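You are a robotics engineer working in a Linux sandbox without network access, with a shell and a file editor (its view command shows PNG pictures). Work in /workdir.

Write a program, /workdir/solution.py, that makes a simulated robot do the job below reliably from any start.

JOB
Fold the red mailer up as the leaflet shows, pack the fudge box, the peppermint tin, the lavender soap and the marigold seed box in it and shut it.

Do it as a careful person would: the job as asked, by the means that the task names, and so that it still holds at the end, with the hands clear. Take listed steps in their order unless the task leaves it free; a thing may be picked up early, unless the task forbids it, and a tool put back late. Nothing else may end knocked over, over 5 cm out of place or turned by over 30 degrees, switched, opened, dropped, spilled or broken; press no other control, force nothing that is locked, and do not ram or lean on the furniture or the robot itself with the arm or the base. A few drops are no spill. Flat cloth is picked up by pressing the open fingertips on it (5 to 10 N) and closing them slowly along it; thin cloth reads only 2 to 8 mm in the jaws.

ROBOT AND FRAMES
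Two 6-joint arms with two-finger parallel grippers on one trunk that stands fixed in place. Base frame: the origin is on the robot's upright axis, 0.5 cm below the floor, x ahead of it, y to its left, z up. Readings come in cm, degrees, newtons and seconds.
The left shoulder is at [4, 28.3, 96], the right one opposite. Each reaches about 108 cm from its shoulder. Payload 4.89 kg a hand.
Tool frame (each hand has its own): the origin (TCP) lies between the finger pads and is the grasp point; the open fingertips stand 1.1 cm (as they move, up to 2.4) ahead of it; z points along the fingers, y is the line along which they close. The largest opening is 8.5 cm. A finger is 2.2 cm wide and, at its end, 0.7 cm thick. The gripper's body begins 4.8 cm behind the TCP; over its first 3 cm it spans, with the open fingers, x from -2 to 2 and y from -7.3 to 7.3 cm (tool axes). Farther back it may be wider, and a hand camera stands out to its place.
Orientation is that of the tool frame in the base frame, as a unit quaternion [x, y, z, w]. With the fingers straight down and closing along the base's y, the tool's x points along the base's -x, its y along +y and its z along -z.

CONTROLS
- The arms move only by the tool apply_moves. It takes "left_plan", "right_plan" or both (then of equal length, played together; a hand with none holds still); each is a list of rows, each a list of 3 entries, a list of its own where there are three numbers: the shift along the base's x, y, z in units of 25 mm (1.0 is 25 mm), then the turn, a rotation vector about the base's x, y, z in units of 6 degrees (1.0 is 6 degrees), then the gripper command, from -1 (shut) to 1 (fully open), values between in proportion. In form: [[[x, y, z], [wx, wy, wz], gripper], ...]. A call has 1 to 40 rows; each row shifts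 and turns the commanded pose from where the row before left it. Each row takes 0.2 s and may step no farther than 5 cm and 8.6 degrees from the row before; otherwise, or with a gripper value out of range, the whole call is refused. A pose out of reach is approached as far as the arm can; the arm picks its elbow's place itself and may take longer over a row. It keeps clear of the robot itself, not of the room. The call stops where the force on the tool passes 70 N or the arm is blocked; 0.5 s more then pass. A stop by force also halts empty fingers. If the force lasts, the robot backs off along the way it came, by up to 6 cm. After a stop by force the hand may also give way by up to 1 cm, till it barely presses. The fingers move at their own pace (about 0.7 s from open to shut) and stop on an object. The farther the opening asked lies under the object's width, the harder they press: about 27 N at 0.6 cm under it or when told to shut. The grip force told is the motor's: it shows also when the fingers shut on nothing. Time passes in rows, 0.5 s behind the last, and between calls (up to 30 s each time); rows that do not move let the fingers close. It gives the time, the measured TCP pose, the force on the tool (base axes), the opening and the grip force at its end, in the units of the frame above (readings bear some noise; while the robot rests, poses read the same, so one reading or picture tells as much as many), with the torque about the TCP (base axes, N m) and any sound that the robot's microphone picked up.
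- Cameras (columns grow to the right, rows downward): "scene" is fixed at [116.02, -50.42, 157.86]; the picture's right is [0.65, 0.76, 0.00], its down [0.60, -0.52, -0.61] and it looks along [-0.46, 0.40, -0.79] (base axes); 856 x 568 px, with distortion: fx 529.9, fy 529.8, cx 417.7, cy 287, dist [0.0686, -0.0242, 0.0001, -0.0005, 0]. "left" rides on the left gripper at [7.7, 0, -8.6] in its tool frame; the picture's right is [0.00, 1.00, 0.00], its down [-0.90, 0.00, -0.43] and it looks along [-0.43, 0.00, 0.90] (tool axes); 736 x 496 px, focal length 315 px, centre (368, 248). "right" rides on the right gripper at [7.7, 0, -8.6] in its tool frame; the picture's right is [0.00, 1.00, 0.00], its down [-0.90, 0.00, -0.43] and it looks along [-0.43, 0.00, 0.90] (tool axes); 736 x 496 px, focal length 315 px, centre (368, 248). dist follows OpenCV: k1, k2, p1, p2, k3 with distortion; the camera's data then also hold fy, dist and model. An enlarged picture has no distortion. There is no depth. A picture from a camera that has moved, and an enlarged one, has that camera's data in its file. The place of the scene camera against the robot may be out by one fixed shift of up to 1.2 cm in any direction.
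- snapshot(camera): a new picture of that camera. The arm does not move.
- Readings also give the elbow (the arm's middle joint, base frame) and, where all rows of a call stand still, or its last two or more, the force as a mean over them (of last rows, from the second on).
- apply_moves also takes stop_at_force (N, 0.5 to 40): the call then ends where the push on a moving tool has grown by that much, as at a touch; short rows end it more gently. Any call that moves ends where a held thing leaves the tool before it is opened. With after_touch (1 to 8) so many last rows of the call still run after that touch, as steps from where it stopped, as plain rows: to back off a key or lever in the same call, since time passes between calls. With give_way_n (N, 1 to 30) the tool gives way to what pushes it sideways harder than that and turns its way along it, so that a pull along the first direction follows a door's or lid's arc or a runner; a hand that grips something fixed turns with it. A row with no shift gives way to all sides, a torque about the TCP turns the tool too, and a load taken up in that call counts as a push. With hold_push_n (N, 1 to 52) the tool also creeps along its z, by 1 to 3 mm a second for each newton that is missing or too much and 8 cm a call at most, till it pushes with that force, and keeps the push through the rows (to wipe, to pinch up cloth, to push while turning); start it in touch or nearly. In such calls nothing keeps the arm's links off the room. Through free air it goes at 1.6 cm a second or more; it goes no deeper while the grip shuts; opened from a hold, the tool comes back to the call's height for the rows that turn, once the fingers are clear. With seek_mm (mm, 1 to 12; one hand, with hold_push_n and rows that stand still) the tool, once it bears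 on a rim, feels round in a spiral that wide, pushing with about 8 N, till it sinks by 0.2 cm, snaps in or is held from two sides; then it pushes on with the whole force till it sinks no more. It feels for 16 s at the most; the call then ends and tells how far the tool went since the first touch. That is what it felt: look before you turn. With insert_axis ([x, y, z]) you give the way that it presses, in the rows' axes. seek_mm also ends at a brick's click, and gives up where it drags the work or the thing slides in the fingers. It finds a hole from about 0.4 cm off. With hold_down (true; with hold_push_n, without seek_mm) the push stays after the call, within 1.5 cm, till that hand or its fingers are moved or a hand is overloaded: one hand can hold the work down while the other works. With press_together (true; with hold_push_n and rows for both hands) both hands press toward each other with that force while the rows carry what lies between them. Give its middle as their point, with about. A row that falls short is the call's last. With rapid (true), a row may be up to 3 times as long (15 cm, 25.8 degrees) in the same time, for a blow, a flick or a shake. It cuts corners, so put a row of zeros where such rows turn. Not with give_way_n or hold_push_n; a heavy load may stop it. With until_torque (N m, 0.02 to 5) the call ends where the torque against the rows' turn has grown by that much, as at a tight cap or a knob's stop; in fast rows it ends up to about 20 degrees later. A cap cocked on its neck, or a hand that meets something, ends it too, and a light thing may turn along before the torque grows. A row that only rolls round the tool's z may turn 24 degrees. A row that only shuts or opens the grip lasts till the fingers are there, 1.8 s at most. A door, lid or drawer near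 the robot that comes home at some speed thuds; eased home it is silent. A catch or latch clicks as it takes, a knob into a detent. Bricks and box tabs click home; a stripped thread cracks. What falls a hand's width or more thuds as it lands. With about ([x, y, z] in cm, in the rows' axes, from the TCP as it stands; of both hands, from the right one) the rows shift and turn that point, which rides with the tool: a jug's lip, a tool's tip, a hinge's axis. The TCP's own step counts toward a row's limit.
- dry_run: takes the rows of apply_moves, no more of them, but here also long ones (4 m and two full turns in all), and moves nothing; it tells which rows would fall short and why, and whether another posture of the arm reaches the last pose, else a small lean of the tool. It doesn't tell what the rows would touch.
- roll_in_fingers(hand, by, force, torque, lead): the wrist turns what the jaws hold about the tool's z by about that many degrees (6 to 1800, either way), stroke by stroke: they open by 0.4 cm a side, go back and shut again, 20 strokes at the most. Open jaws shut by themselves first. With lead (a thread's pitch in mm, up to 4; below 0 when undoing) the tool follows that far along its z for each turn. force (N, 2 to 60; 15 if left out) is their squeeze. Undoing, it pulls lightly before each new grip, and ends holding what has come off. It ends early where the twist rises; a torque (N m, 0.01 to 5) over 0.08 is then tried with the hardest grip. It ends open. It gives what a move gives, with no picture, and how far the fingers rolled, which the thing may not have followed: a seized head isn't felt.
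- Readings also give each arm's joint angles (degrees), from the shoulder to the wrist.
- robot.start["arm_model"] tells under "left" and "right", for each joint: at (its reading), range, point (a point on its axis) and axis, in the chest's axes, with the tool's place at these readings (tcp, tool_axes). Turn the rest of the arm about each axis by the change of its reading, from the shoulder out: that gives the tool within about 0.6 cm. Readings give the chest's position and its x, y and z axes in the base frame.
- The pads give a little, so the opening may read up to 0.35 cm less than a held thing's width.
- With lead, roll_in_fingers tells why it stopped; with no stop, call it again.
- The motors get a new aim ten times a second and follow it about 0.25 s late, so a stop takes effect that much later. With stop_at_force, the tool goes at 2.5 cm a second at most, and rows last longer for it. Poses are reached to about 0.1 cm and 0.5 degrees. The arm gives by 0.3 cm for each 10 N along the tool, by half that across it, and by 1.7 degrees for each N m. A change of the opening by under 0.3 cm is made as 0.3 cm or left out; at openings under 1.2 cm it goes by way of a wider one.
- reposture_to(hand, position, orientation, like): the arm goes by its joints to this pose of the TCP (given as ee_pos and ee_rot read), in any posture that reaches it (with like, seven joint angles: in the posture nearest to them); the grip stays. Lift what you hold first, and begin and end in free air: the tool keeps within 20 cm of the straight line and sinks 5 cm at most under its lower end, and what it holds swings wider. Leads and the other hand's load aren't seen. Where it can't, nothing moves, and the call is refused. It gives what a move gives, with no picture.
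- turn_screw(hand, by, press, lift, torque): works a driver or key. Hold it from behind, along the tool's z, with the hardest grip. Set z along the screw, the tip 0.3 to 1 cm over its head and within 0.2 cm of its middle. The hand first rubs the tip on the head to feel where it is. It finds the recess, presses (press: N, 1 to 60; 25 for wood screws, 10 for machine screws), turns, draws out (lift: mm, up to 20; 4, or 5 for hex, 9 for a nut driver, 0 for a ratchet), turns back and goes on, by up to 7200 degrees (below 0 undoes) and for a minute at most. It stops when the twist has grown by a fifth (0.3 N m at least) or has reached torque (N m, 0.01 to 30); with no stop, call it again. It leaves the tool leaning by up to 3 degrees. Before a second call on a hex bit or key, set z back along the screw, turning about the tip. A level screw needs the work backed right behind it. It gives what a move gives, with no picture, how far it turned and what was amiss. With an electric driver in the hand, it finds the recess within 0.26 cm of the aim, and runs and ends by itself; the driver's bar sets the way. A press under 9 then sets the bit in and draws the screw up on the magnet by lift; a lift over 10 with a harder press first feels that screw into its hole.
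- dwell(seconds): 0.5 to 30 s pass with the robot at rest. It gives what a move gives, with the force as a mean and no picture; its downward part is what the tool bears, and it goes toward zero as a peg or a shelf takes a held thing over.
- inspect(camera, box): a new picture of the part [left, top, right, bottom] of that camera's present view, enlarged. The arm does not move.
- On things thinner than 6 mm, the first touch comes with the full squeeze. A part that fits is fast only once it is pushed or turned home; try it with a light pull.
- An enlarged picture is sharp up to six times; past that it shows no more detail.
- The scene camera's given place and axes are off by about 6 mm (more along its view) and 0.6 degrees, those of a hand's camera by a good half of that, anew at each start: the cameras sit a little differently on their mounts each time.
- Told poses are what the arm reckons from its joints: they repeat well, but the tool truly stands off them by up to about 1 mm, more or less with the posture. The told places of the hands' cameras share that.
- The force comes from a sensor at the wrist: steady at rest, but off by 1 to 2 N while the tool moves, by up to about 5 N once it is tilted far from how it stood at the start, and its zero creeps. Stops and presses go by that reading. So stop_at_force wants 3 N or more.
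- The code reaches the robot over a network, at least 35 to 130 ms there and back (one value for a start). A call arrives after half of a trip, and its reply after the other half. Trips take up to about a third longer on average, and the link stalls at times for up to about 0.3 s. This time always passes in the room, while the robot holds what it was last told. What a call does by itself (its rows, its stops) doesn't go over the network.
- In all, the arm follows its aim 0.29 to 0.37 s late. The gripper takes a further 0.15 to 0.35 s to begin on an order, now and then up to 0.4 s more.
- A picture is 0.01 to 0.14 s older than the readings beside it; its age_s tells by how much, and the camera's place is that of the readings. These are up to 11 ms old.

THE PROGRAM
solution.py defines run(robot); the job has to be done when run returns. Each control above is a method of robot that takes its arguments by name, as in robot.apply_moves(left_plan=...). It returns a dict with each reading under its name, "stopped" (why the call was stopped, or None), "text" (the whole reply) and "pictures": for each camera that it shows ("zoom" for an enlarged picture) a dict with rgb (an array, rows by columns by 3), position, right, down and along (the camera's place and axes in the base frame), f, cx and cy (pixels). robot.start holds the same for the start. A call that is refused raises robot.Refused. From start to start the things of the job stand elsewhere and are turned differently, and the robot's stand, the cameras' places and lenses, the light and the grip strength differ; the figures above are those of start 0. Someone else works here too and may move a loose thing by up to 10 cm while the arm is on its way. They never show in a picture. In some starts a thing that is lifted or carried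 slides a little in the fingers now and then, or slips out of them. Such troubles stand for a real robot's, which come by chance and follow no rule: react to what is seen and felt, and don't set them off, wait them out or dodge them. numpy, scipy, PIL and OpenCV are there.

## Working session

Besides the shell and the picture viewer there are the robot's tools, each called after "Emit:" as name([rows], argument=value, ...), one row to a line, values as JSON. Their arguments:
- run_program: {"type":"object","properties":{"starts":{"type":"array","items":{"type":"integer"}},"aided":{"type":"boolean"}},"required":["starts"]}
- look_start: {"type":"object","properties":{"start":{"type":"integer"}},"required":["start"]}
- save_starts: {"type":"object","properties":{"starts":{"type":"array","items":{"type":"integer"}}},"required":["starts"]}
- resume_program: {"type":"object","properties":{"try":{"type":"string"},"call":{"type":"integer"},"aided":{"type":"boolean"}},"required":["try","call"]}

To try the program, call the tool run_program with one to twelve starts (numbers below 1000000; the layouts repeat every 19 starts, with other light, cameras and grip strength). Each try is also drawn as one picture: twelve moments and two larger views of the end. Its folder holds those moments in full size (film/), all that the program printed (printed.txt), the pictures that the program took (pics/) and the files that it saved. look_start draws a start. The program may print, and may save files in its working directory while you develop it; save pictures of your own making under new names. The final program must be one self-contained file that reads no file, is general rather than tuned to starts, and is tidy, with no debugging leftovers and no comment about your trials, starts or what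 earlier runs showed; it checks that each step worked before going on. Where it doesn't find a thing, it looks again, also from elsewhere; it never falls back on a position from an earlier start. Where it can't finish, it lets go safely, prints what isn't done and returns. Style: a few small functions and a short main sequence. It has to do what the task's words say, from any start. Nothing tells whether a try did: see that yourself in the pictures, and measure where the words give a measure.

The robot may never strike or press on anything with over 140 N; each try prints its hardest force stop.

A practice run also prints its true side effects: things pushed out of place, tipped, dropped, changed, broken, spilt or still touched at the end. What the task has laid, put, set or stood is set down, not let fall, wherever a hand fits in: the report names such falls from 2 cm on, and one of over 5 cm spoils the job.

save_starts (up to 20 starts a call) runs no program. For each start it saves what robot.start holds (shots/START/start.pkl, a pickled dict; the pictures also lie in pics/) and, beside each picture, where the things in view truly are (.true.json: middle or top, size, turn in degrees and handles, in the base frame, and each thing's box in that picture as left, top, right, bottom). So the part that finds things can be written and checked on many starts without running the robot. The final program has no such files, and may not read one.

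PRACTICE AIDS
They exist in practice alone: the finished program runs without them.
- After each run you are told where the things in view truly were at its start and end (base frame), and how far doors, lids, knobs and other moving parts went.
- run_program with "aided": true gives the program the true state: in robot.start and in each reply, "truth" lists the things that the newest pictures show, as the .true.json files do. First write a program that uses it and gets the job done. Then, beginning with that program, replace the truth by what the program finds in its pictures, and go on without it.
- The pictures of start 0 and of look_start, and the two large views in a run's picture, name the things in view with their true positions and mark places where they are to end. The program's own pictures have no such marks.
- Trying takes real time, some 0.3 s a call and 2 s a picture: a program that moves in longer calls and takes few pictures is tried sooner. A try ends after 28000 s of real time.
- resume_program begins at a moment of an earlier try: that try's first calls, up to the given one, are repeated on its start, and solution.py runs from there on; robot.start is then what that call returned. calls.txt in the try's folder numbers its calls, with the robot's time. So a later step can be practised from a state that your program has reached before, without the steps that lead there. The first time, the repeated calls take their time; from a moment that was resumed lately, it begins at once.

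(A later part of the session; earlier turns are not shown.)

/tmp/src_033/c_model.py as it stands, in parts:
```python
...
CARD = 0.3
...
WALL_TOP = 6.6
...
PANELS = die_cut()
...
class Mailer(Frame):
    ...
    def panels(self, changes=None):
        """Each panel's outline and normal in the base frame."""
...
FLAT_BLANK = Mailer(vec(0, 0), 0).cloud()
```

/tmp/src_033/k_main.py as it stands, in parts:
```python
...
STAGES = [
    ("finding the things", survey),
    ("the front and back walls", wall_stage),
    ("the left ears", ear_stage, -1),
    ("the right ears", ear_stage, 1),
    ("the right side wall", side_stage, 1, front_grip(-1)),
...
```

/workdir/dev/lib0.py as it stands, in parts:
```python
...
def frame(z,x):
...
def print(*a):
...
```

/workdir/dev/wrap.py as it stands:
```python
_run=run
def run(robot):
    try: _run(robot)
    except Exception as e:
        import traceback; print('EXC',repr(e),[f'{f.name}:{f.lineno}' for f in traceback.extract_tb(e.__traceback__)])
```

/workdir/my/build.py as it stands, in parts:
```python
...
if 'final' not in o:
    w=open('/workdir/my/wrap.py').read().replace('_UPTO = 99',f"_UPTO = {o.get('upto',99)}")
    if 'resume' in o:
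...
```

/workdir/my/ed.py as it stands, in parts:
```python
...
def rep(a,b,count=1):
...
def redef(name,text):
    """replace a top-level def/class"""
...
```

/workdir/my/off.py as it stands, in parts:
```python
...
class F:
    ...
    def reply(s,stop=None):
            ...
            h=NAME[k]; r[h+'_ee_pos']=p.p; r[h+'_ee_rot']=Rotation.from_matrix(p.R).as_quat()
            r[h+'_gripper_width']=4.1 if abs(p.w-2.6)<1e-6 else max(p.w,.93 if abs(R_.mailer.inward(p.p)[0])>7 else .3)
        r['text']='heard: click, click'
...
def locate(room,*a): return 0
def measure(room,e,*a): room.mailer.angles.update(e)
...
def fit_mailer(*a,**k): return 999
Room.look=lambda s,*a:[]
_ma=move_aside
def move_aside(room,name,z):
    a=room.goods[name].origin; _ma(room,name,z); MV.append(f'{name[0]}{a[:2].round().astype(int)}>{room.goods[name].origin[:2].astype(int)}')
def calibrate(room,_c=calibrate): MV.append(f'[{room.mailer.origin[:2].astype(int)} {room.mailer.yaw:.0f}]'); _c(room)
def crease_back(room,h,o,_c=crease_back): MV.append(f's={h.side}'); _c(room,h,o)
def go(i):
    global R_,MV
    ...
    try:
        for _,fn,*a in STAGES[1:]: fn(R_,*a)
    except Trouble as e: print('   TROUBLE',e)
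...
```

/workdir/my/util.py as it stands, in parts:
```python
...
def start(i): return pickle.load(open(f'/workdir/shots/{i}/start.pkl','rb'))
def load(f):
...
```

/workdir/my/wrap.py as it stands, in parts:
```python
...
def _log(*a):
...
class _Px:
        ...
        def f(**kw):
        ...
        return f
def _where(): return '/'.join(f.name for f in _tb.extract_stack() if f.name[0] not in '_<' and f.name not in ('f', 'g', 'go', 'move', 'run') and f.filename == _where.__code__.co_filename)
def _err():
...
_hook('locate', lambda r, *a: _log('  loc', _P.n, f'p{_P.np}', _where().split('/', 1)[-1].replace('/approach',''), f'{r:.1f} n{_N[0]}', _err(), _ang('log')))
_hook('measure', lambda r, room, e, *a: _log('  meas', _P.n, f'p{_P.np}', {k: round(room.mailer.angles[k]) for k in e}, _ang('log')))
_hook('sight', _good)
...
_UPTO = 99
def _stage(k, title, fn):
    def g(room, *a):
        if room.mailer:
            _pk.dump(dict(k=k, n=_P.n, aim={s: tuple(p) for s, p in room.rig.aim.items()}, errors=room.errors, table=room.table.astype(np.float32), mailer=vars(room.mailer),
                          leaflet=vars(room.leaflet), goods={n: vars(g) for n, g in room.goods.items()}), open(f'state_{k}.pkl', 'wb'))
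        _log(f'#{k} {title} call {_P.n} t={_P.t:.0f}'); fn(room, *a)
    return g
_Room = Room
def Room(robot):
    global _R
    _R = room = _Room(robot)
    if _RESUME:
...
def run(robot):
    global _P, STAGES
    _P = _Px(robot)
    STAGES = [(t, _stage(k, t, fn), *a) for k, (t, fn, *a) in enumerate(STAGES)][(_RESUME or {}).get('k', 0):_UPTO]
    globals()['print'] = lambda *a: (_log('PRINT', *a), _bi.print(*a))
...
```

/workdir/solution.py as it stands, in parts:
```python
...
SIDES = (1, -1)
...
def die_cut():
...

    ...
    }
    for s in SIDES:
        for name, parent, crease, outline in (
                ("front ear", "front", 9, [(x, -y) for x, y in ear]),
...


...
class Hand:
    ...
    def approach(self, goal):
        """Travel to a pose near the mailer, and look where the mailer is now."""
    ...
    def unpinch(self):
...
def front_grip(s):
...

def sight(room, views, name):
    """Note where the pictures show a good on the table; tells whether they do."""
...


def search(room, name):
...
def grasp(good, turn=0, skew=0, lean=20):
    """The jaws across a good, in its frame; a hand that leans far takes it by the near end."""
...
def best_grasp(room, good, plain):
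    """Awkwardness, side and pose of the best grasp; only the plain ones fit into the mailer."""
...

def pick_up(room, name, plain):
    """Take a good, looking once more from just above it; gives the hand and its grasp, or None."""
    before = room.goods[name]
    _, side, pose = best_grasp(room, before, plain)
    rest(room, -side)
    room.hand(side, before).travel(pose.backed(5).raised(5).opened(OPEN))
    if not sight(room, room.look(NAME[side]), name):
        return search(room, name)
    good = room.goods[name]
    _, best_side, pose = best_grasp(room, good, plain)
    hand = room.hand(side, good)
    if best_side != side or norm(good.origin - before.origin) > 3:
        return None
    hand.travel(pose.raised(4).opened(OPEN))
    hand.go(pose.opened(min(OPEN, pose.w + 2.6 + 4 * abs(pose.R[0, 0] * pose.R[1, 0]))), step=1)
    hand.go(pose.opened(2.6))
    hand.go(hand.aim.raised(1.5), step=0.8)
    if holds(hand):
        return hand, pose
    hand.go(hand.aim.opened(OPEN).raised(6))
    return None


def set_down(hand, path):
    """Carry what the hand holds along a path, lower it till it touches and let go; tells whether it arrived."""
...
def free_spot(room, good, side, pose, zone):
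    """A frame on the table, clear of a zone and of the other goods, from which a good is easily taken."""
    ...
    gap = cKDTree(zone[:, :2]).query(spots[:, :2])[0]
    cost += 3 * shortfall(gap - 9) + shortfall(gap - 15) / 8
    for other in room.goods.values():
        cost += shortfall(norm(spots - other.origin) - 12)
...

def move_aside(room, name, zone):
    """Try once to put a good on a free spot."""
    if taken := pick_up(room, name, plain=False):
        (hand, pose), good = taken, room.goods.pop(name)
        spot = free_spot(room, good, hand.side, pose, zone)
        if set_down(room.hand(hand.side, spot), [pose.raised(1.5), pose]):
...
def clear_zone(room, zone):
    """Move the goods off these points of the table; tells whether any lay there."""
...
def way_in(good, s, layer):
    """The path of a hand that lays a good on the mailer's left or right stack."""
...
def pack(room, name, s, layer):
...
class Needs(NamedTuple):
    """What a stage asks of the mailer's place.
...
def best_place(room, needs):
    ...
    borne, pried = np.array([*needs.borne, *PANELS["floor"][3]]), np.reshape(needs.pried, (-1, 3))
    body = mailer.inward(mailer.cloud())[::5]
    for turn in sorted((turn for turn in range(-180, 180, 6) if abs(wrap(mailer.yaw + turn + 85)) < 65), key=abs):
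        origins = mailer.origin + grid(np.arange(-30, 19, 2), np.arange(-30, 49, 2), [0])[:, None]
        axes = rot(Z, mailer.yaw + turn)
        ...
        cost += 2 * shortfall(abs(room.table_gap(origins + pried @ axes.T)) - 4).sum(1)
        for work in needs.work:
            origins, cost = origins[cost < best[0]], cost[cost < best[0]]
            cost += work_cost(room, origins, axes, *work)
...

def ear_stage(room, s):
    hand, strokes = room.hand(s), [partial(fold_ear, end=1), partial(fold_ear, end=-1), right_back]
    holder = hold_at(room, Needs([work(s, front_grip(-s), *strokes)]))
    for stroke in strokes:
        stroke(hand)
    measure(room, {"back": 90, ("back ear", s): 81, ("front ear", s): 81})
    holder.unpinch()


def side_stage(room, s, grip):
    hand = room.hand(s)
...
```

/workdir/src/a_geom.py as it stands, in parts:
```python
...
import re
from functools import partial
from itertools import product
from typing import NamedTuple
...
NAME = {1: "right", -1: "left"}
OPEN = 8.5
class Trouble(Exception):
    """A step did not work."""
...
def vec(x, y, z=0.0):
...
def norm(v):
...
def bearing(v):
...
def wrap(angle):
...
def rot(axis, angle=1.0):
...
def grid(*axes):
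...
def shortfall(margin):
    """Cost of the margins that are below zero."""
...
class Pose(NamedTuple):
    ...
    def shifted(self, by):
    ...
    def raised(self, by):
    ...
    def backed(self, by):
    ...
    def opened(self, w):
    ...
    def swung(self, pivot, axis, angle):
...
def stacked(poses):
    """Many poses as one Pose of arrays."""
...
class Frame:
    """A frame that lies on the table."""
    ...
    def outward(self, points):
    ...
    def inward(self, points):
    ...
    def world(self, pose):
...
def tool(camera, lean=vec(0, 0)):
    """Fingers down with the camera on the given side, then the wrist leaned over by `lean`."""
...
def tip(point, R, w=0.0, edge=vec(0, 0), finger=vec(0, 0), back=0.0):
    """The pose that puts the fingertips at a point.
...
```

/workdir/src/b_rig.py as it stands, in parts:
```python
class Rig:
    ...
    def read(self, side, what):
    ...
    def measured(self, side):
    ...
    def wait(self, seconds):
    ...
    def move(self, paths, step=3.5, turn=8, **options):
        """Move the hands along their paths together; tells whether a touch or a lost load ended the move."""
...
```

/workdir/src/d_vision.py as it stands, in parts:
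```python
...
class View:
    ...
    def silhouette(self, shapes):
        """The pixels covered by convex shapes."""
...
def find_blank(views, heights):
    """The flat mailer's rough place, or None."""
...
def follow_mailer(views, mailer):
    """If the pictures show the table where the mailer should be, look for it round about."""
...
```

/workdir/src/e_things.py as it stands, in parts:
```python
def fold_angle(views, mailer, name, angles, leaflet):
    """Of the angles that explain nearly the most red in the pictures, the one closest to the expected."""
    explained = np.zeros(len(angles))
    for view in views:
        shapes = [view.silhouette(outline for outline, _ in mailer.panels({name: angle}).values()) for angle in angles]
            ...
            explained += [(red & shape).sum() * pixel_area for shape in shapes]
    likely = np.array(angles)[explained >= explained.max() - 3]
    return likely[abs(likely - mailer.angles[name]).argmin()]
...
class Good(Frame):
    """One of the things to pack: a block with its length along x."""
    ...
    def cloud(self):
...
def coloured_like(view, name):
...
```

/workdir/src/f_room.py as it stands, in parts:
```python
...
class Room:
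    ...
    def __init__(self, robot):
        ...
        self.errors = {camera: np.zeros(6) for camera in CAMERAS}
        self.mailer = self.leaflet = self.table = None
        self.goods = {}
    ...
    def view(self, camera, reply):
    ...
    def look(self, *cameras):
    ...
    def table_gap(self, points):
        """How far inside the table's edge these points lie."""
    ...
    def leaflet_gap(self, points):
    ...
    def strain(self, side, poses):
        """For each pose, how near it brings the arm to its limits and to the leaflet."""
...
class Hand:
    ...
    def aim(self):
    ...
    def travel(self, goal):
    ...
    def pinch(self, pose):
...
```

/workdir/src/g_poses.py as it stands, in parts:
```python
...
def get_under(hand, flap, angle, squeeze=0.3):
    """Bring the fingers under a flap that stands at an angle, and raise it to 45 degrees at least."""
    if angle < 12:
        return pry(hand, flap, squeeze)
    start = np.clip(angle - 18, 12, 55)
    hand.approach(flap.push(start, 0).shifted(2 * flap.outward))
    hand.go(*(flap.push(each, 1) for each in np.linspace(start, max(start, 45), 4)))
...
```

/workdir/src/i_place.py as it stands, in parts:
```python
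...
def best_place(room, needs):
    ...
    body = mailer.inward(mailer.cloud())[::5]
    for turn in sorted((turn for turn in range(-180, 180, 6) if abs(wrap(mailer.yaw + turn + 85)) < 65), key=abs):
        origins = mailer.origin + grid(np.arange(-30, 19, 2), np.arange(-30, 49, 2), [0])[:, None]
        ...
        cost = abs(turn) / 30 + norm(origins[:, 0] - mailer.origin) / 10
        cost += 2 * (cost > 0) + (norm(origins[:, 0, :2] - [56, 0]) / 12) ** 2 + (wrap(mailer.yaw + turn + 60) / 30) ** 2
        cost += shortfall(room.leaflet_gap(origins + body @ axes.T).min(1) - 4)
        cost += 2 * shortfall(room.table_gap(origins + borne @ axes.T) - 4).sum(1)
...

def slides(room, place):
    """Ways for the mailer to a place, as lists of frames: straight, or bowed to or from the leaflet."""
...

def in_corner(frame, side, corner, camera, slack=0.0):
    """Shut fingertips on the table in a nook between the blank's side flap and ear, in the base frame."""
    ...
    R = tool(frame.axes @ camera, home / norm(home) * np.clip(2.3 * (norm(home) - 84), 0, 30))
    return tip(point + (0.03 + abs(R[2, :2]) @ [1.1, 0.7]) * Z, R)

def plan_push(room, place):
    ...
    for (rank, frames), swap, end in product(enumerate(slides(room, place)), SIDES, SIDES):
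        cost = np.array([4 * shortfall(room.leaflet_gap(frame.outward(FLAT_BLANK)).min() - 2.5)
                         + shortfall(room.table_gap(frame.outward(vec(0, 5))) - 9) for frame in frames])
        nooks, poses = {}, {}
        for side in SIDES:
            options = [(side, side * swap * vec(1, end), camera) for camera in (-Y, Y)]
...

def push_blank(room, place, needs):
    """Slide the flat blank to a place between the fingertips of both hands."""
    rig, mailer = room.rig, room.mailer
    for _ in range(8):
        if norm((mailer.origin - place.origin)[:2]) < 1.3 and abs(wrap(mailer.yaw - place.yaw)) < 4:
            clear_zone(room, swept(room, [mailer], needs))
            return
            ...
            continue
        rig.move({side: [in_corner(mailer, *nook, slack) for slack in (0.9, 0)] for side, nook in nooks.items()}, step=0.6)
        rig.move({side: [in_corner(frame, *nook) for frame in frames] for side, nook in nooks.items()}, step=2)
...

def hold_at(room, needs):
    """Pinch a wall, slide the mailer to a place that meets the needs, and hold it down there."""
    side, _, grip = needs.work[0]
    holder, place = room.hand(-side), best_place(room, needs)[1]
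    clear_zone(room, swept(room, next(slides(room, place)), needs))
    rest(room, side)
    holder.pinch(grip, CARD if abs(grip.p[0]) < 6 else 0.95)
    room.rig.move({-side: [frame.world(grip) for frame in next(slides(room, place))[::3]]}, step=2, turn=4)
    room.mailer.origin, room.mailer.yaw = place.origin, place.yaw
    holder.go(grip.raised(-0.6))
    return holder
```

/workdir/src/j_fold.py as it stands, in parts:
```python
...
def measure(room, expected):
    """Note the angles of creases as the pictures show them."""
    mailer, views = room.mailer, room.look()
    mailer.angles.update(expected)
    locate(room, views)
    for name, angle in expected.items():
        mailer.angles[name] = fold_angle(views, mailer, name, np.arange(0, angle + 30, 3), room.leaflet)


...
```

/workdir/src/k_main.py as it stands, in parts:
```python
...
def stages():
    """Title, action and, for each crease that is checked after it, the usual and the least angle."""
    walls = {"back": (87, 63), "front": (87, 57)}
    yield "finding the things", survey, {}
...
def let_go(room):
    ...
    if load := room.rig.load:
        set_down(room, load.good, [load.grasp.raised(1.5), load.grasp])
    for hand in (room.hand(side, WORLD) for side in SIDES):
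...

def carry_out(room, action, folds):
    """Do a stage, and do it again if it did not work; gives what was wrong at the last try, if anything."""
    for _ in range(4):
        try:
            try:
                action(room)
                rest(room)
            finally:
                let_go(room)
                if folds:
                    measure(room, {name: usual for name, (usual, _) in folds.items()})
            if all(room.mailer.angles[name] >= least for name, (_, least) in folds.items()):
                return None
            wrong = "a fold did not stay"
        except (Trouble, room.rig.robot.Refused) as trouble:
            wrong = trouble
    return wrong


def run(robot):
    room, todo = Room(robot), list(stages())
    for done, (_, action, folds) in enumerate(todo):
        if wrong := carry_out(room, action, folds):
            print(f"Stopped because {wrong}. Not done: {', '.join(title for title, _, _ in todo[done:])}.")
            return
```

```bash
cd /workdir && cat > /tmp/e.py <<'E'
import sys; sys.path.insert(0,'/workdir/my')
from ed import *
rep('np.arange(0, angle + 30, 3), room.leaflet)','room.leaflet)')
rep('''    for name, angle in expected.items():
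        mailer.angles[name] = fold_angle''','''    for name in expected:
        mailer.angles[name] = fold_angle''')
rep('''def fold_angle(views, mailer, name, angles, leaflet):''','''def fold_angle(views, mailer, name, leaflet):''')
rep('''    explained = np.zeros(len(angles))
''','''    angles = np.arange(0, 115, 3)
    explained = np.zeros(len(angles))
''')
rep('np.array(angles)[explained','angles[explained')
redef('carry_out','''def carry_out(room, action, folds):
    """Do a stage, and do it again if it did not work; gives what was wrong at the last try, if anything."""
    wrong = None
    for _ in range(4):
        try:
            if wrong:
                let_go(room)
                measure(room, {name: room.mailer.angles.get(name, 0) for name in folds})
            action(room)
            rest(room)
            measure(room, {name: usual for name, (usual, _) in folds.items()})
            if all(room.mailer.angles[name] >= least for name, (_, least) in folds.items()):
                return None
            wrong = "a fold did not stay"
        except Trouble as trouble:
            wrong = trouble
    return wrong''')
redef('run','''def run(robot):
    room, todo = Room(robot), list(stages())
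    for done, (_, action, folds) in enumerate(todo):
        if wrong := carry_out(room, action, folds):
            print(f"Stopped because {wrong}. Not done: {', '.join(title for title, _, _ in todo[done:])}.")
            with suppress(Trouble):
                let_go(room)
            return
''')
open('/workdir/src/k_main.py','a').write('\n')
rep('from functools import partial\n','from contextlib import suppress\nfrom functools import partial\n')
rep('''    mailer, views = room.mailer, room.look()
    mailer.angles.update(expected)
    locate(room, views)
    for name in expected:
        mailer.angles[name] = fold_angle(views, mailer, name, room.leaflet)
''','''    if expected:
        mailer, views = room.mailer, room.look()
        mailer.angles.update(expected)
        locate(room, views)
        for name in expected:
            mailer.angles[name] = fold_angle(views, mailer, name, room.leaflet)
''')
# ---- goods
redef('holds','''def squeeze(hand, width):
    """Close the jaws in small steps till they press lightly; tells whether they found something."""
    for opening in np.arange(width - 0.45, 1, -0.31):
        hand.go(hand.aim.opened(opening))
        if hand.grip > 9:
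            return True
    return False''')
redef('pick_up','''def pick_up(room, name, plain):
    """Take a good, looking once more from just above it; tells whether a hand holds it."""
    before = room.goods[name]
    _, side, pose = best_grasp(room, before, plain)
    rest(room, -side)
    room.hand(side, before).travel(pose.backed(5).raised(5).opened(OPEN))
    if not sight(room, room.look(NAME[side]), name):
        search(room, name)
        return False
    good = room.goods[name]
    _, best_side, pose = best_grasp(room, good, plain)
    hand = room.hand(side, good)
    if best_side != side or norm(good.origin - before.origin) > 3:
        return False
    hand.travel(pose.raised(4).opened(OPEN))
    wide = min(OPEN, pose.w + 2.6 + 4 * abs(pose.R[0, 0] * pose.R[1, 0]))
    hand.go(pose.opened(wide), step=0.5, stop_at_force=6)
    if hand.measured.p[2] < pose.p[2] + 0.6 and squeeze(hand, pose.w):
        room.rig.load = Load(side, room.goods.pop(name), pose)
        hand.go(hand.aim.raised(1.5), step=0.8)
        return True
    hand.go(hand.aim.opened(wide).raised(6))
    return False''')
rep('''def sight(room, views, name):''','''class Load(NamedTuple):
    """A good in a hand; the good's frame is the place where it was picked up."""
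    side: int
    good: Good
    grasp: Pose


def sight(room, views, name):''')
redef('set_down','''def set_down(room, frame, path, leeway=1.5):
    """Carry the load along a path, lower it to the last pose or till it touches, and let go.

    Tells whether it arrived; a good that has slipped out is taken to lie under the hand.
    """
    side, good, grasp_pose = room.rig.load
    hand = room.hand(side, frame)
    path = [pose.opened(hand.aim.w) for pose in path]
    if hand.grip > 3:
        hand.travel(path[0])
    if hand.grip > 3:
        hand.go(*path[1:], path[-1].raised(-0.5), step=0.35, stop_at_force=4)
    arrived, seated = hand.grip > 3, norm(hand.measured.p - path[-1].p) < leeway
    if arrived and not seated:
        hand.go(hand.aim.raised(1), path[0].raised(2), step=1.5)
        raise Trouble(f"the {good.name} met something on its way")
    now = room.rig.aim[side]
    yaw = bearing(now.R[:, 1]) - bearing(grasp_pose.R[:, 1])
    origin = vec(*(now.p - rot(Z, yaw) @ grasp_pose.p)[:2], good.origin[2])
    room.rig.load, room.goods[good.name] = None, Good(good.name, origin, yaw, good.size)
    hand.go(hand.aim.opened(min(OPEN, hand.measured.w + 1)))
    hand.go(hand.aim.raised(3), step=1.5)
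    if arrived:
        hand.go(hand.aim._replace(p=path[0].p).raised(2), step=1.5)
    return arrived''')
redef('move_aside','''def move_aside(room, name, zone):
    """Try once to put a good on a free spot."""
    if pick_up(room, name, plain=False):
        side, good, pose = room.rig.load
        set_down(room, free_spot(room, good, side, pose, zone), [pose.raised(1.5), pose])''')
redef('way_in','''def way_in(good, s):
    """The path of a hand that lays a good on the mailer's left or right stack, tilted away from the side wall."""
    slot = Frame(vec(3.3 * s, 0.5, CARD), -90)
    pose = slot.world(grasp(good)).swung(slot.origin, Y, -10 * s).raised(0.35)
    entry = pose.shifted(-1.1 * Y).raised(WALL_TOP + 1.5)
    return [entry.shifted(-8 * Y), entry, entry.raised(-3), pose.raised(2), pose]


def lies_inside(room, name, side):
    """Look into the mailer for a good's colour."""
    room.hand(side).travel(tip(vec(0, -1, 13), tool(-Y, -12 * Y), OPEN))
    (view,) = room.look(NAME[side])
    mouth = view.silhouette([room.mailer.outward(grid([-8, 8], [-5, 5], [WALL_TOP]))])
    return ndimage.binary_opening(coloured_like(view, name) & mouth, iterations=4).sum() > 800''')
redef('pack','''def pack(room, name, s):
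    for attempt in range(10):
        good = room.goods[name]
        if (abs(room.mailer.inward(good.origin)[:2]) < [12, 10]).all() and lies_inside(room, name, 1):
            break
        if best_grasp(room, good, plain=True)[0] > 8:
            move_aside(room, name, room.mailer.cloud())
        elif pick_up(room, name, plain=True):
            hand, path = room.hand(room.rig.load.side), way_in(room.rig.load.good, s)
            if hand.grip > 3:
                hand.travel(path[0].opened(hand.aim.w))
                locate(room)
            if set_down(room, room.mailer, path, leeway=3.6):
                break
            rest(room)
            sight(room, room.look(), name)
    else:
        raise Trouble(f"the {name} could not be packed")
    del room.goods[name]''')
rep('for attempt in range(10):\n        good = room','for _ in range(10):\n        good = room')
# ---- place
redef('locate','''def locate(room, views=None):
    """Measure the mailer's place anew; gives how far it was off."""
    mailer, views = room.mailer, views or room.look()
    before = mailer.panels()["floor"][0]
    if any(mailer.angles.values()):
        follow_mailer(views, mailer)
    elif found := find_blank(views, mailer.origin[2:]):
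        mailer.origin, mailer.yaw = found.origin, found.yaw
    steady = [name for name in PANELS if not mailer.angles.get("back") or name in ("floor", "front")
              or name[0] in ("outer", "top", "inner") and mailer.angles.get(("outer", name[1]), 0) in (0, 90)]
    if fit_mailer(views, mailer, steady) < 15:
        raise Trouble("the mailer is not where it was expected")
    return norm(mailer.panels()["floor"][0] - before).max()''')
rep('''if abs(wrap(mailer.yaw + turn + 85)) < 65), key=abs):''','''if abs(wrap(mailer.yaw + turn + 60)) < 90), key=abs):''')
rep('''        cost += 2 * (cost > 0) + (norm(origins[:, 0, :2] - [56, 0]) / 12) ** 2 + (wrap(mailer.yaw + turn + 60) / 30) ** 2
''','''        cost += (cost > 0) * (2 if mailer.angles.get("front") else 8)
        cost += (norm(origins[:, 0, :2] - [56, 0]) / 12) ** 2 + (wrap(mailer.yaw + turn + 60) / 30) ** 2
''')
rep('''def slides(room, place):''','''def lies_at(mailer, place):
    return norm((mailer.origin - place.origin)[:2]) < 1.3 and abs(wrap(mailer.yaw - place.yaw)) < 4


def slide_cost(room, frames):
    """For each frame, how near the mailer comes to the leaflet and to falling off the table."""
    body = room.mailer.inward(room.mailer.cloud())
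    return np.array([4 * shortfall(room.leaflet_gap(frame.outward(body)).min() - 2.5)
                     + shortfall(room.table_gap(frame.outward(body.mean(0))) - 9) for frame in frames])


def slides(room, place):''')
rep('''        cost = np.array([4 * shortfall(room.leaflet_gap(frame.outward(FLAT_BLANK)).min() - 2.5)
                         + shortfall(room.table_gap(frame.outward(vec(0, 5))) - 9) for frame in frames])
        nooks, poses = {}, {}
''','''        cost, nooks, poses = slide_cost(room, frames), {}, {}
''')
rep('camera, slack=0.0):','camera, slack=0.2):')
rep('point + (0.03 + abs(R[2, :2]) @ [1.1, 0.7]) * Z','point + (abs(R[2, :2]) @ [1.1, 0.7] - 0.03) * Z')
rep('for slack in (0.9, 0)]','for slack in (0.9, 0.2)]')
rep('''def push_blank(room, place, needs):
    """Slide the flat blank to a place between the fingertips of both hands."""
    rig, mailer = room.rig, room.mailer
    for _ in range(8):
        if norm((mailer.origin - place.origin)[:2]) < 1.3 and abs(wrap(mailer.yaw - place.yaw)) < 4:
''','''def push_blank(room, needs):
    """Slide the flat blank between the fingertips of both hands to a place that meets the needs."""
    rig, mailer = room.rig, room.mailer
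    for _ in range(8):
        place = best_place(room, needs)[1]
        if lies_at(mailer, place):
''')
redef('hold_at','''def hold_at(room, needs):
    """Pinch a wall, slide the mailer to a place that meets the needs, and hold it down there."""
    side, _, grip = needs.work[0]
    holder, place = room.hand(-side), best_place(room, needs)[1]

    def best_slide():
        return min(slides(room, place), key=lambda frames: (
            slide_cost(room, frames) + room.strain(-side, stacked(frame.world(grip) for frame in frames))).sum())

    clear_zone(room, swept(room, best_slide(), needs))
    rest(room, side)
    holder.pinch(grip)
    room.rig.move({-side: [frame.world(grip) for frame in best_slide()[::3]]}, step=2, turn=4)
    room.mailer.origin, room.mailer.yaw = place.origin, place.yaw
    holder.go(grip.raised(-0.6))
    return holder''')
E
python3 /tmp/e.py
python3 - <<'E'
s=open('/workdir/my/wrap.py').read()
s=s.replace('''def _stage(k, title, fn):
    def g(room, *a):
        if room.mailer:''','''def _stage(k, title, fn):
    tried = []
    def g(room, *a):
        tried.append(1)
        if room.mailer and len(tried) == 1:''')
s=s.replace('''t={_P.t:.0f}'); fn(room, *a)
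''','''t={_P.t:.0f}')
        try: fn(room, *a)
        except Trouble as e: _log('  TROUBLE', _P.n, e, [f.name for f in _tb.extract_tb(e.__traceback__)][1:]); raise
        if title.startswith('pack') and _P.start.get('truth'):
            n = title[12:]; rest(room, -1); _log('  inside', lies_inside(room, n, 1), room.mailer.inward(np.array(_P.T[n]['centre'])), _P.T[n]['tilt'])
''')
s=s.replace('''    global _P, STAGES''','''    global _P, stages''')
s=s.replace('''    STAGES = [(t, _stage(k, t, fn), *a) for k, (t, fn, *a) in enumerate(STAGES)][(_RESUME or {}).get('k', 0):_UPTO]''','''    _S = [(t, _stage(k, t, fn), *a) for k, (t, fn, *a) in enumerate(stages())][(_RESUME or {}).get('k', 0):_UPTO]; stages = lambda: _S''')
s=s.replace("('f', 'g', 'go', 'move', 'run')","('f', 'g', 'go', 'move', 'run', 'carry_out')")
s=s.replace("lambda r, room, e, *a: _log('  meas'","lambda r, room, e, *a: e and _log('  meas'")
s=s.replace("{k: round(room.mailer.angles[k]) for k in e}","*[f\"{k if isinstance(k,str) else k[0]}:{round(room.mailer.angles[k])}\" for k in e], '|'")
open('/workdir/my/wrap.py','w').write(s)
s=open('/workdir/my/off.py').read()
s=s.replace("""r[h+'_gripper_width']=4.1 if abs(p.w-2.6)<1e-6 else max(p.w,.93 if abs(R_.mailer.inward(p.p)[0])>7 else .3)""","""r[h+'_gripper_width']=max(p.w,.93 if abs(R_.mailer.inward(p.p)[0])>7 else .3); r[h+'_grasp_force']=15""")
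s=s.replace("for _,fn,*a in STAGES[1:]: fn(R_,*a)","for _,fn,fo in list(stages())[1:]: fn(R_); rest(R_); measure(R_,{k:v[0] for k,v in fo.items()})")
s=s.replace("MV.append(f's={h.side}')","MV.append(f's={h.side}[{room.mailer.origin[:2].astype(int)} {room.mailer.yaw:.0f}]')")
s=s.replace("def go(i):","def plan_push(*a,_c=plan_push): MV.append('P'); return _c(*a)\ndef lies_inside(*a): return False\ndef go(i):")
open('/workdir/my/off.py','w').write(s)
E
python3 my/build.py; export OMP_NUM_THREADS=1; (timeout 560 python3 my/off.py 0 1 2 3 4 5 6 7 8 > /tmp/o1 2>&1 &  timeout 560 python3 my/off.py 9 10 11 12 13 14 15 16 17 18 > /tmp/o2 2>&1; wait); cat /tmp/o1 /tmp/o2 | sed 's/  */ /g; s/\[ /[/g'
```

```text
1794 lines
0 calls 354 t=819 cpu=64 P p[48 10]>[32 9] [[63 -9] -54] s=-1[[51 -5] -72] p[32 9]>[80 0] l[108 -23]>[88 -23] m[97 -14]>[94 -13]
1 calls 335 t=783 cpu=57 P [[62 -1] -46] s=-1[[58 0] -64] f[33 6]>[32 -9] p[44 -12]>[84 11] m[104 -4]>[92 -7]
2 calls 353 t=800 cpu=67 P f[43 11]>[70 39] p[68 15]>[56 27] [[61 0] -43] p[56 27]>[88 -5] s=-1[[57 0] -43] m[104 -39]>[98 -39]
3 calls 350 t=794 cpu=60 l[89 -15]>[38 11] [[69 -3] -1] p[49 15]>[46 33] l[38 11]>[32 9] s=-1[[55 0] -67] l[32 9]>[74 9] m[102 3]>[88 0]
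4 calls 363 t=810 cpu=62 P p[50 12]>[44 25] [[60 -3] -43] s=-1[[56 -1] -61] p[44 25]>[72 13] f[35 -2]>[32 -9] l[95 4]>[84 -9] m[96 -8]>[94 -11]
5 calls 350 t=790 cpu=61 [[73 -4] 18] f[43 14]>[36 -13] p[44 0]>[34 -1] s=-1[[57 1] -66] p[34 -1]>[80 7] l[103 -14]>[92 -13] m[101 -6]>[92 -7]
6 calls 344 t=792 cpu=65 P f[46 2]>[32 5] [[63 -2] -48] s=-1[[57 -2] -60] f[32 5]>[32 25] l[97 -2]>[88 0]
7 calls 337 t=765 cpu=60 [[63 -4] -36] s=-1[[57 0] -66] p[39 -4]>[36 29] l[104 -14]>[86 -15] m[97 5]>[88 1]
8 calls 330 t=769 cpu=62 [[68 -9] 21] p[35 2]>[28 7] s=-1[[54 -3] -69] p[28 7]>[72 7] l[98 -12]>[86 -9]
9 calls 333 t=818 cpu=70 P f[80 4]>[84 -77] p[76 -5]>[62 -75] [[72 -20] -111] s=-1[[70 -16] -33]
10 calls 379 t=865 cpu=66 p[48 -8]>[38 11] l[90 -5]>[40 25] [[71 3] 19] f[40 -1]>[32 -5] p[38 11]>[30 11] s=-1[[61 5] -53] l[40 25]>[34 37] p[30 11]>[72 19] m[102 13]>[88 17]
11 calls 347 t=804 cpu=66 P m[93 11]>[30 11] [[62 -3] -48] s=-1[[56 -1] -66] p[44 -16]>[82 -11] m[30 11]>[30 27] l[105 -7]>[94 -11]
12 calls 355 t=830 cpu=63 P f[45 -5]>[32 9] [[56 -18] -63] f[32 9]>[32 13] s=-1[[44 -16] -75] f[32 13]>[74 -15] m[103 -9]>[85 -13]
13 calls 343 t=795 cpu=58 P p[41 -7]>[32 19] l[87 -12]>[40 27] [[58 -2] -75] s=-1[[54 -2] -69] m[97 0]>[78 -15]
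14 calls 333 t=784 cpu=59 P f[46 -18]>[92 -47] p[57 -20]>[88 -69] [[47 -17] -12] s=-1[[41 -21] -36]
15 calls 357 t=812 cpu=66 P p[41 14]>[32 9] [[61 -3] -45] s=-1[[57 0] -63] f[41 -14]>[34 -11] p[32 9]>[32 27] l[103 1]>[84 -8] m[96 12]>[90 4]
16 calls 330 t=764 cpu=61 [[65 -8] 3] p[44 4]>[28 7] s=-1[[57 -4] -63] p[28 7]>[72 5] l[105 -13]>[92 -17]
```

```bash
cd /workdir && cat > /tmp/e.py <<'E'
import sys; sys.path.insert(0,'/workdir/my')
from ed import *
rep('self.mailer = self.leaflet = self.table = None','self.mailer = self.leaflet = self.table = self.work_spot = None')
rep('''    cost += 3 * shortfall(gap - 9) + shortfall(gap - 15) / 8
''','''    cost += 3 * shortfall(gap - 9) + shortfall(gap - 14) / 8 + shortfall(norm(spots - room.work_spot) - 31) / 8
''')
rep('''    if angle < 12:
        push_blank(room, needs)
''','''    if angle < 12:
        room.work_spot = best_place(room, back_needs(-1))[1].origin
        push_blank(room, needs)
''')
E
python3 /tmp/e.py; sed -i 's/table=room.table.astype(np.float32),/table=room.table.astype(np.float32), ws=room.work_spot,/; s/room.table = d\[.table.\]/room.table = d["table"]; room.work_spot = d["ws"]/' my/wrap.py
export OMP_NUM_THREADS=1; (timeout 560 python3 my/off.py 0 2 3 4 5 6 8 > /tmp/o1 2>&1 &  timeout 560 python3 my/off.py 17 18 10 11 12 15 16 > /tmp/o2 2>&1; wait); cat /tmp/o1 /tmp/o2 | sed 's/  */ /g; s/\[ /[/g; s/calls.*cpu=[0-9]*//'
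```

```text
0  P p[48 10]>[40 19] [[63 -9] -54] p[40 19]>[28 7] s=-1[[51 -5] -72] p[28 7]>[82 0] l[108 -23]>[88 -23] m[97 -14]>[94 -13]
2  P f[43 11]>[68 37] p[68 15]>[56 27] [[61 0] -43] p[56 27]>[78 35] s=-1[[57 0] -43] m[104 -39]>[98 -39]
3  l[89 -15]>[96 -17] [[69 -3] -1] p[49 15]>[46 33] s=-1[[55 0] -67] m[102 3]>[88 0]
4  P p[50 12]>[44 25] [[60 -3] -43] s=-1[[56 -1] -61] p[44 25]>[84 11] f[35 -2]>[36 29] l[95 4]>[86 -15] m[96 -8]>[94 -11]
5  [[73 -4] 18] f[43 14]>[36 -13] p[44 0]>[34 13] s=-1[[57 1] -66] p[34 13]>[36 30] l[103 -14]>[92 -13] m[101 -6]>[92 -7]
6  P f[46 2]>[32 13] [[63 -2] -48] s=-1[[57 -2] -60] f[32 13]>[44 27] l[97 -2]>[88 0]
8  [[68 -9] 21] p[35 2]>[28 7] s=-1[[54 -3] -69] p[28 7]>[84 5] l[98 -12]>[86 -9]
17  [[54 0] -109] p[38 15]>[30 9] s=-1[[52 2] -73] p[30 9]>[82 9] l[94 14]>[86 11] m[105 -10]>[90 -11]
18  P f[35 -15]>[82 -65] p[45 1]>[92 -71] m[90 -36]>[86 -47] [[45 -9] -32] s=-1[[45 -9] -32]
10  p[48 -8]>[30 7] l[90 -5]>[38 25] [[71 3] 19] f[40 -1]>[32 -5] s=-1[[61 5] -53] l[38 25]>[34 35] p[30 7]>[28 19] m[102 13]>[90 21]
11  P m[93 11]>[30 11] [[62 -3] -48] s=-1[[56 -1] -66] p[44 -16]>[84 -15] m[30 11]>[30 27] l[105 -7]>[94 -11]
12  P f[45 -5]>[36 13] [[56 -18] -63] s=-1[[44 -16] -75] f[36 13]>[76 -5] f[76 -5]>[84 -7] m[103 -9]>[85 -13]
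15  P p[41 14]>[32 9] [[61 -3] -45] s=-1[[57 0] -63] f[41 -14]>[34 -11] p[32 9]>[32 27] l[103 1]>[86 -11] m[96 12]>[92 4]
16  [[65 -8] 3] p[44 4]>[28 7] s=-1[[57 -4] -63] p[28 7]>[86 5] l[105 -13]>[92 -17]
```

```bash
cd /workdir && python3 - <<'E'
s=open('/workdir/my/off.py').read()
s=s.replace("a=room.goods[name].origin; _ma(room,name,z); MV.append(f'{name[0]}","a=room.goods[name].origin; why=[f.name for f in traceback.extract_stack()][2][:4]; c=best_grasp(room,room.goods[name],True)[0]; _ma(room,name,z); MV.append(f'{why}{c:.0f}:{name[0]}")
open('/workdir/my/off.py','w').write(s)
E
export OMP_NUM_THREADS=1; (timeout 560 python3 my/off.py 8 4 > /tmp/o1 2>&1 &  timeout 560 python3 my/off.py 12 10 > /tmp/o2 2>&1; wait); cat /tmp/o1 /tmp/o2 | sed 's/  */ /g; s/\[ /[/g; s/calls.*cpu=[0-9]*//'
```

```text
8  [[68 -9] 21] back0:p[35 2]>[28 7] s=-1[[54 -3] -69] ear_0:p[28 7]>[84 5] pack152:l[98 -12]>[86 -9]
4  P fron0:p[50 12]>[44 25] [[60 -3] -43] s=-1[[56 -1] -61] ear_0:p[44 25]>[84 11] ear_0:f[35 -2]>[36 29] pack88:l[95 4]>[86 -15] pack19:m[96 -8]>[94 -11]
12  P fron0:f[45 -5]>[36 13] [[56 -18] -63] s=-1[[44 -16] -75] ear_0:f[36 13]>[76 -5] pack19:f[76 -5]>[84 -7] pack300:m[103 -9]>[85 -13]
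10  fron0:p[48 -8]>[30 7] fron1:l[90 -5]>[38 25] [[71 3] 19] back0:f[40 -1]>[32 -5] s=-1[[61 5] -53] ear_0:l[38 25]>[34 35] ear_0:p[30 7]>[28 19] pack173:m[102 13]>[90 21]
```

```bash
cd /workdir && python3 - <<'E'
s=open('/workdir/my/off.py').read()
s=s.replace("def go(i):","def hold_at(room,n,_c=hold_at):\n    a=room.mailer.origin,room.mailer.yaw; c=best_place(room,n)[0] if V else 0; h=_c(room,n)\n    if V: MV.append(f'<{c:.0f}'+('' if lies_at(room.mailer,Frame(*a)) else f' {room.mailer.origin[:2].astype(int)} {room.mailer.yaw:.0f}')+'>')\n    return h\nV=os.environ.get('V')\ndef go(i):")
open('/workdir/my/off.py','w').write(s)
E
export OMP_NUM_THREADS=1 V=1; (timeout 560 python3 my/off.py 8 9 > /tmp/o1 2>&1 &  timeout 560 python3 my/off.py 4 14 > /tmp/o2 2>&1; wait); cat /tmp/o1 /tmp/o2 | sed 's/  */ /g; s/\[ /[/g; s/calls.*cpu=[0-9]*//'
```

```text
8  [[68 -9] 21] back0:p[35 2]>[28 7] <7 [54 -3] -69> s=-1[[54 -3] -69] <3 [48 -3] -69> ear_0:p[28 7]>[84 5] <4 [52 -7] -45> <3 [54 -3] -45> <1> <0> <0> <2 [54 -3] -51> <3 [54 -5] -45> pack152:l[98 -12]>[86 -9]
9  P fron0:f[80 4]>[86 -75] fron0:p[76 -5]>[62 -75] [[72 -20] -111] <35 [70 -16] -33> s=-1[[70 -16] -33] <15 [72 -10] -135> <10 [74 -10] -27> <7 [74 -12] -57> <3> <3> <3> <7 [74 -12] -81> <4> <25 [70 -20] -111>
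4  P fron0:p[50 12]>[44 25] [[60 -3] -43] <3 [56 -1] -61> s=-1[[56 -1] -61] ear_0:p[44 25]>[84 11] <4 [48 -3] -67> ear_0:f[35 -2]>[36 29] <3 [54 -5] -61> <0> <0> <0> <0> <0> <0> <15 [56 -3] -61> pack88:l[95 4]>[86 -15] pack19:m[96 -8]>[94 -11]
14  P fron0:f[46 -18]>[90 -47] fron0:p[57 -20]>[88 -69] [[47 -17] -12] <9 [41 -21] -36> s=-1[[41 -21] -36] <5> <5 [53 -9] -42> <1> <1> <3 [53 -9] -48> <1> <3 [53 -9] -60> <1> <16 [55 -7] -78>
```

```bash
cd /workdir && cat > /tmp/e.py <<'E'
import sys; sys.path.insert(0,'/workdir/my')
from ed import *
redef('right_back','''def right_back(hand):
    """Push the back wall, which its ear has pulled outwards, upright again by the lid."""
    s = hand.side
    hand.go(from_side(s, 17, 0, 16), from_side(s, 17, 15.5, 15), from_side(s, 6.5, 15.5, 15))
    hand.go(from_side(s, 6.5, 5.3, 16), step=2)
    hand.wait(2)
    hand.go(from_side(s, 6.5, 10, 16), from_side(s, 15, 10, 20))''')
E
python3 /tmp/e.py
export OMP_NUM_THREADS=1 V=1; (timeout 560 python3 my/off.py 8 9 > /tmp/o1 2>&1 &  timeout 560 python3 my/off.py 4 14 > /tmp/o2 2>&1; wait); cat /tmp/o1 /tmp/o2 | sed 's/  */ /g; s/\[ /[/g; s/calls.*cpu=[0-9]*//'
```

```text
8  [[68 -9] 21] back0:p[35 2]>[28 7] <7 [54 -3] -69> s=-1[[54 -3] -69] <0> ear_0:f[27 -10]>[26 -17] ear_0:p[28 7]>[84 5] <5 [50 -9] -39> <3 [52 -5] -39> <1> <2> <1> <3 [52 -5] -45> <3 [52 -7] -45> <15 [54 -3] -45> pack152:l[98 -12]>[86 -9]
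9  P fron0:f[80 4]>[86 -75] fron0:p[76 -5]>[62 -75] [[72 -20] -111] <35 [70 -16] -33> s=-1[[70 -16] -33] <8 [72 -14] -87> <4> <4> <7 [74 -12] -57> <3> <3> <7 [74 -12] -81> <4> <25 [70 -20] -111>
4  P fron0:p[50 12]>[44 25] [[60 -3] -43] <3 [56 -1] -61> s=-1[[56 -1] -61] <0> <2 [56 -1] -55> rais0:p[44 25]>[84 11] <2 [56 2] -55> <0> <0> <0> <0> <3 [56 -1] -55> pack88:l[95 4]>[86 -15] pack19:m[96 -8]>[94 -11]
14  P fron0:f[46 -18]>[90 -47] fron0:p[57 -20]>[88 -69] [[47 -17] -12] <9 [41 -21] -36> s=-1[[41 -21] -36] <5 [51 -11] -54> <1> <1> <1> <1> <1> <1> <1> <16 [55 -11] -42>
```

```bash
cd /workdir && cat > /tmp/e.py <<'E'
import sys; sys.path.insert(0,'/workdir/my')
from ed import *
redef('ear_stage','''def ear_stage(room, s):
    angles = room.mailer.angles
    strokes = [partial(fold_ear, end=end) for end, name in ((1, "back ear"), (-1, "front ear"))
               if angles.get((name, s), 0) < 66]
    if ("back ear", -s) in angles or not strokes:
        strokes.append(right_back)
    holder = hold_at(room, Needs([work(s, front_grip(-s), *strokes)]))
    for stroke in strokes:
        stroke(room.hand(s))
    holder.unpinch()''')
rep('''    hand.go(from_side(s, 17, 0, 16), from_side(s, 17, 15.5, 15), from_side(s, 6.5, 15.5, 15))
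''','''    hand.approach(from_side(s, 17, 0, 15))
    hand.go(from_side(s, 17, 15.5, 15), from_side(s, 6.5, 15.5, 15))
''')
rep('which its ear has pulled','which its ears have pulled')
rep('''    for s in SIDES:
        ears = {''','''    for s in (-1, 1):
        ears = {''')
rep('walls = {"back": (87, 63), "front": (87, 57)}','walls = {"back": (87, 60), "front": (87, 57)}')
rep('''        for work in needs.work:
            origins, cost''','''        for good in room.goods.values():
            cost += 2 * (footprint.query(((good.origin - origins[:, 0]) @ axes)[:, :2])[0] < 6)
        for work in needs.work:
            origins, cost''')
rep('''    body = mailer.inward(mailer.cloud())[::5]
''','''    body = mailer.inward(mailer.cloud())[::5]
    footprint = cKDTree(body[:, :2])
''')
E
python3 /tmp/e.py
export OMP_NUM_THREADS=1 V=1; (timeout 560 python3 my/off.py 8 0 > /tmp/o1 2>&1 &  timeout 560 python3 my/off.py 4 12 > /tmp/o2 2>&1; wait); cat /tmp/o1 /tmp/o2 | sed 's/  */ /g; s/\[ /[/g; s/calls.*cpu=[0-9]*//'; python3 my/build.py; python3 -m pyflakes solution.py 2>&1 | head
```

```text
8  [[68 -9] 21] back0:p[35 2]>[28 7] <7 [54 -3] -69> s=-1[[54 -3] -69] ear_0:p[28 7]>[86 5] <4 [54 -7] -45> <3 [54 -7] -57> <3 [54 -1] -57> <3 [52 -1] -45> <0> <0> <1> <3 [54 -5] -45> pack152:l[98 -12]>[86 -9]
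0  P [[67 -11] -48] back0:p[48 10]>[28 7] <7 [51 -5] -72> s=-1[[51 -5] -72] ear_0:p[28 7]>[82 0] <4 [51 -9] -54> <1> <3 [53 -5] -54> <0> <0> <0> <0> <3 [53 -7] -48> <15 [55 -3] -48> pack390:l[108 -23]>[88 -23] pack20:m[97 -14]>[94 -13]
4  P fron0:p[50 12]>[44 25] [[60 -3] -43] <3 [56 -1] -61> s=-1[[56 -1] -61] <2 [56 -1] -55> <2 [56 -1] -61> <3 [56 -5] -61> <0> <0> <0> <0> <0> pack88:l[95 4]>[86 -15] pack19:m[96 -8]>[94 -11]
12  P fron0:f[45 -5]>[36 13] [[56 -18] -63] <7 [44 -16] -75> s=-1[[44 -16] -75] ear_0:f[36 13]>[76 -5] <6 [44 -12] -45> <2> <2> <2> <4> <2> <2> <5 [46 -14] -39> <16 [54 -6] -39> pack19:f[76 -5]>[84 -7] pack300:m[103 -9]>[85 -13]
1802 lines
python3.13: No module named pyflakes
```

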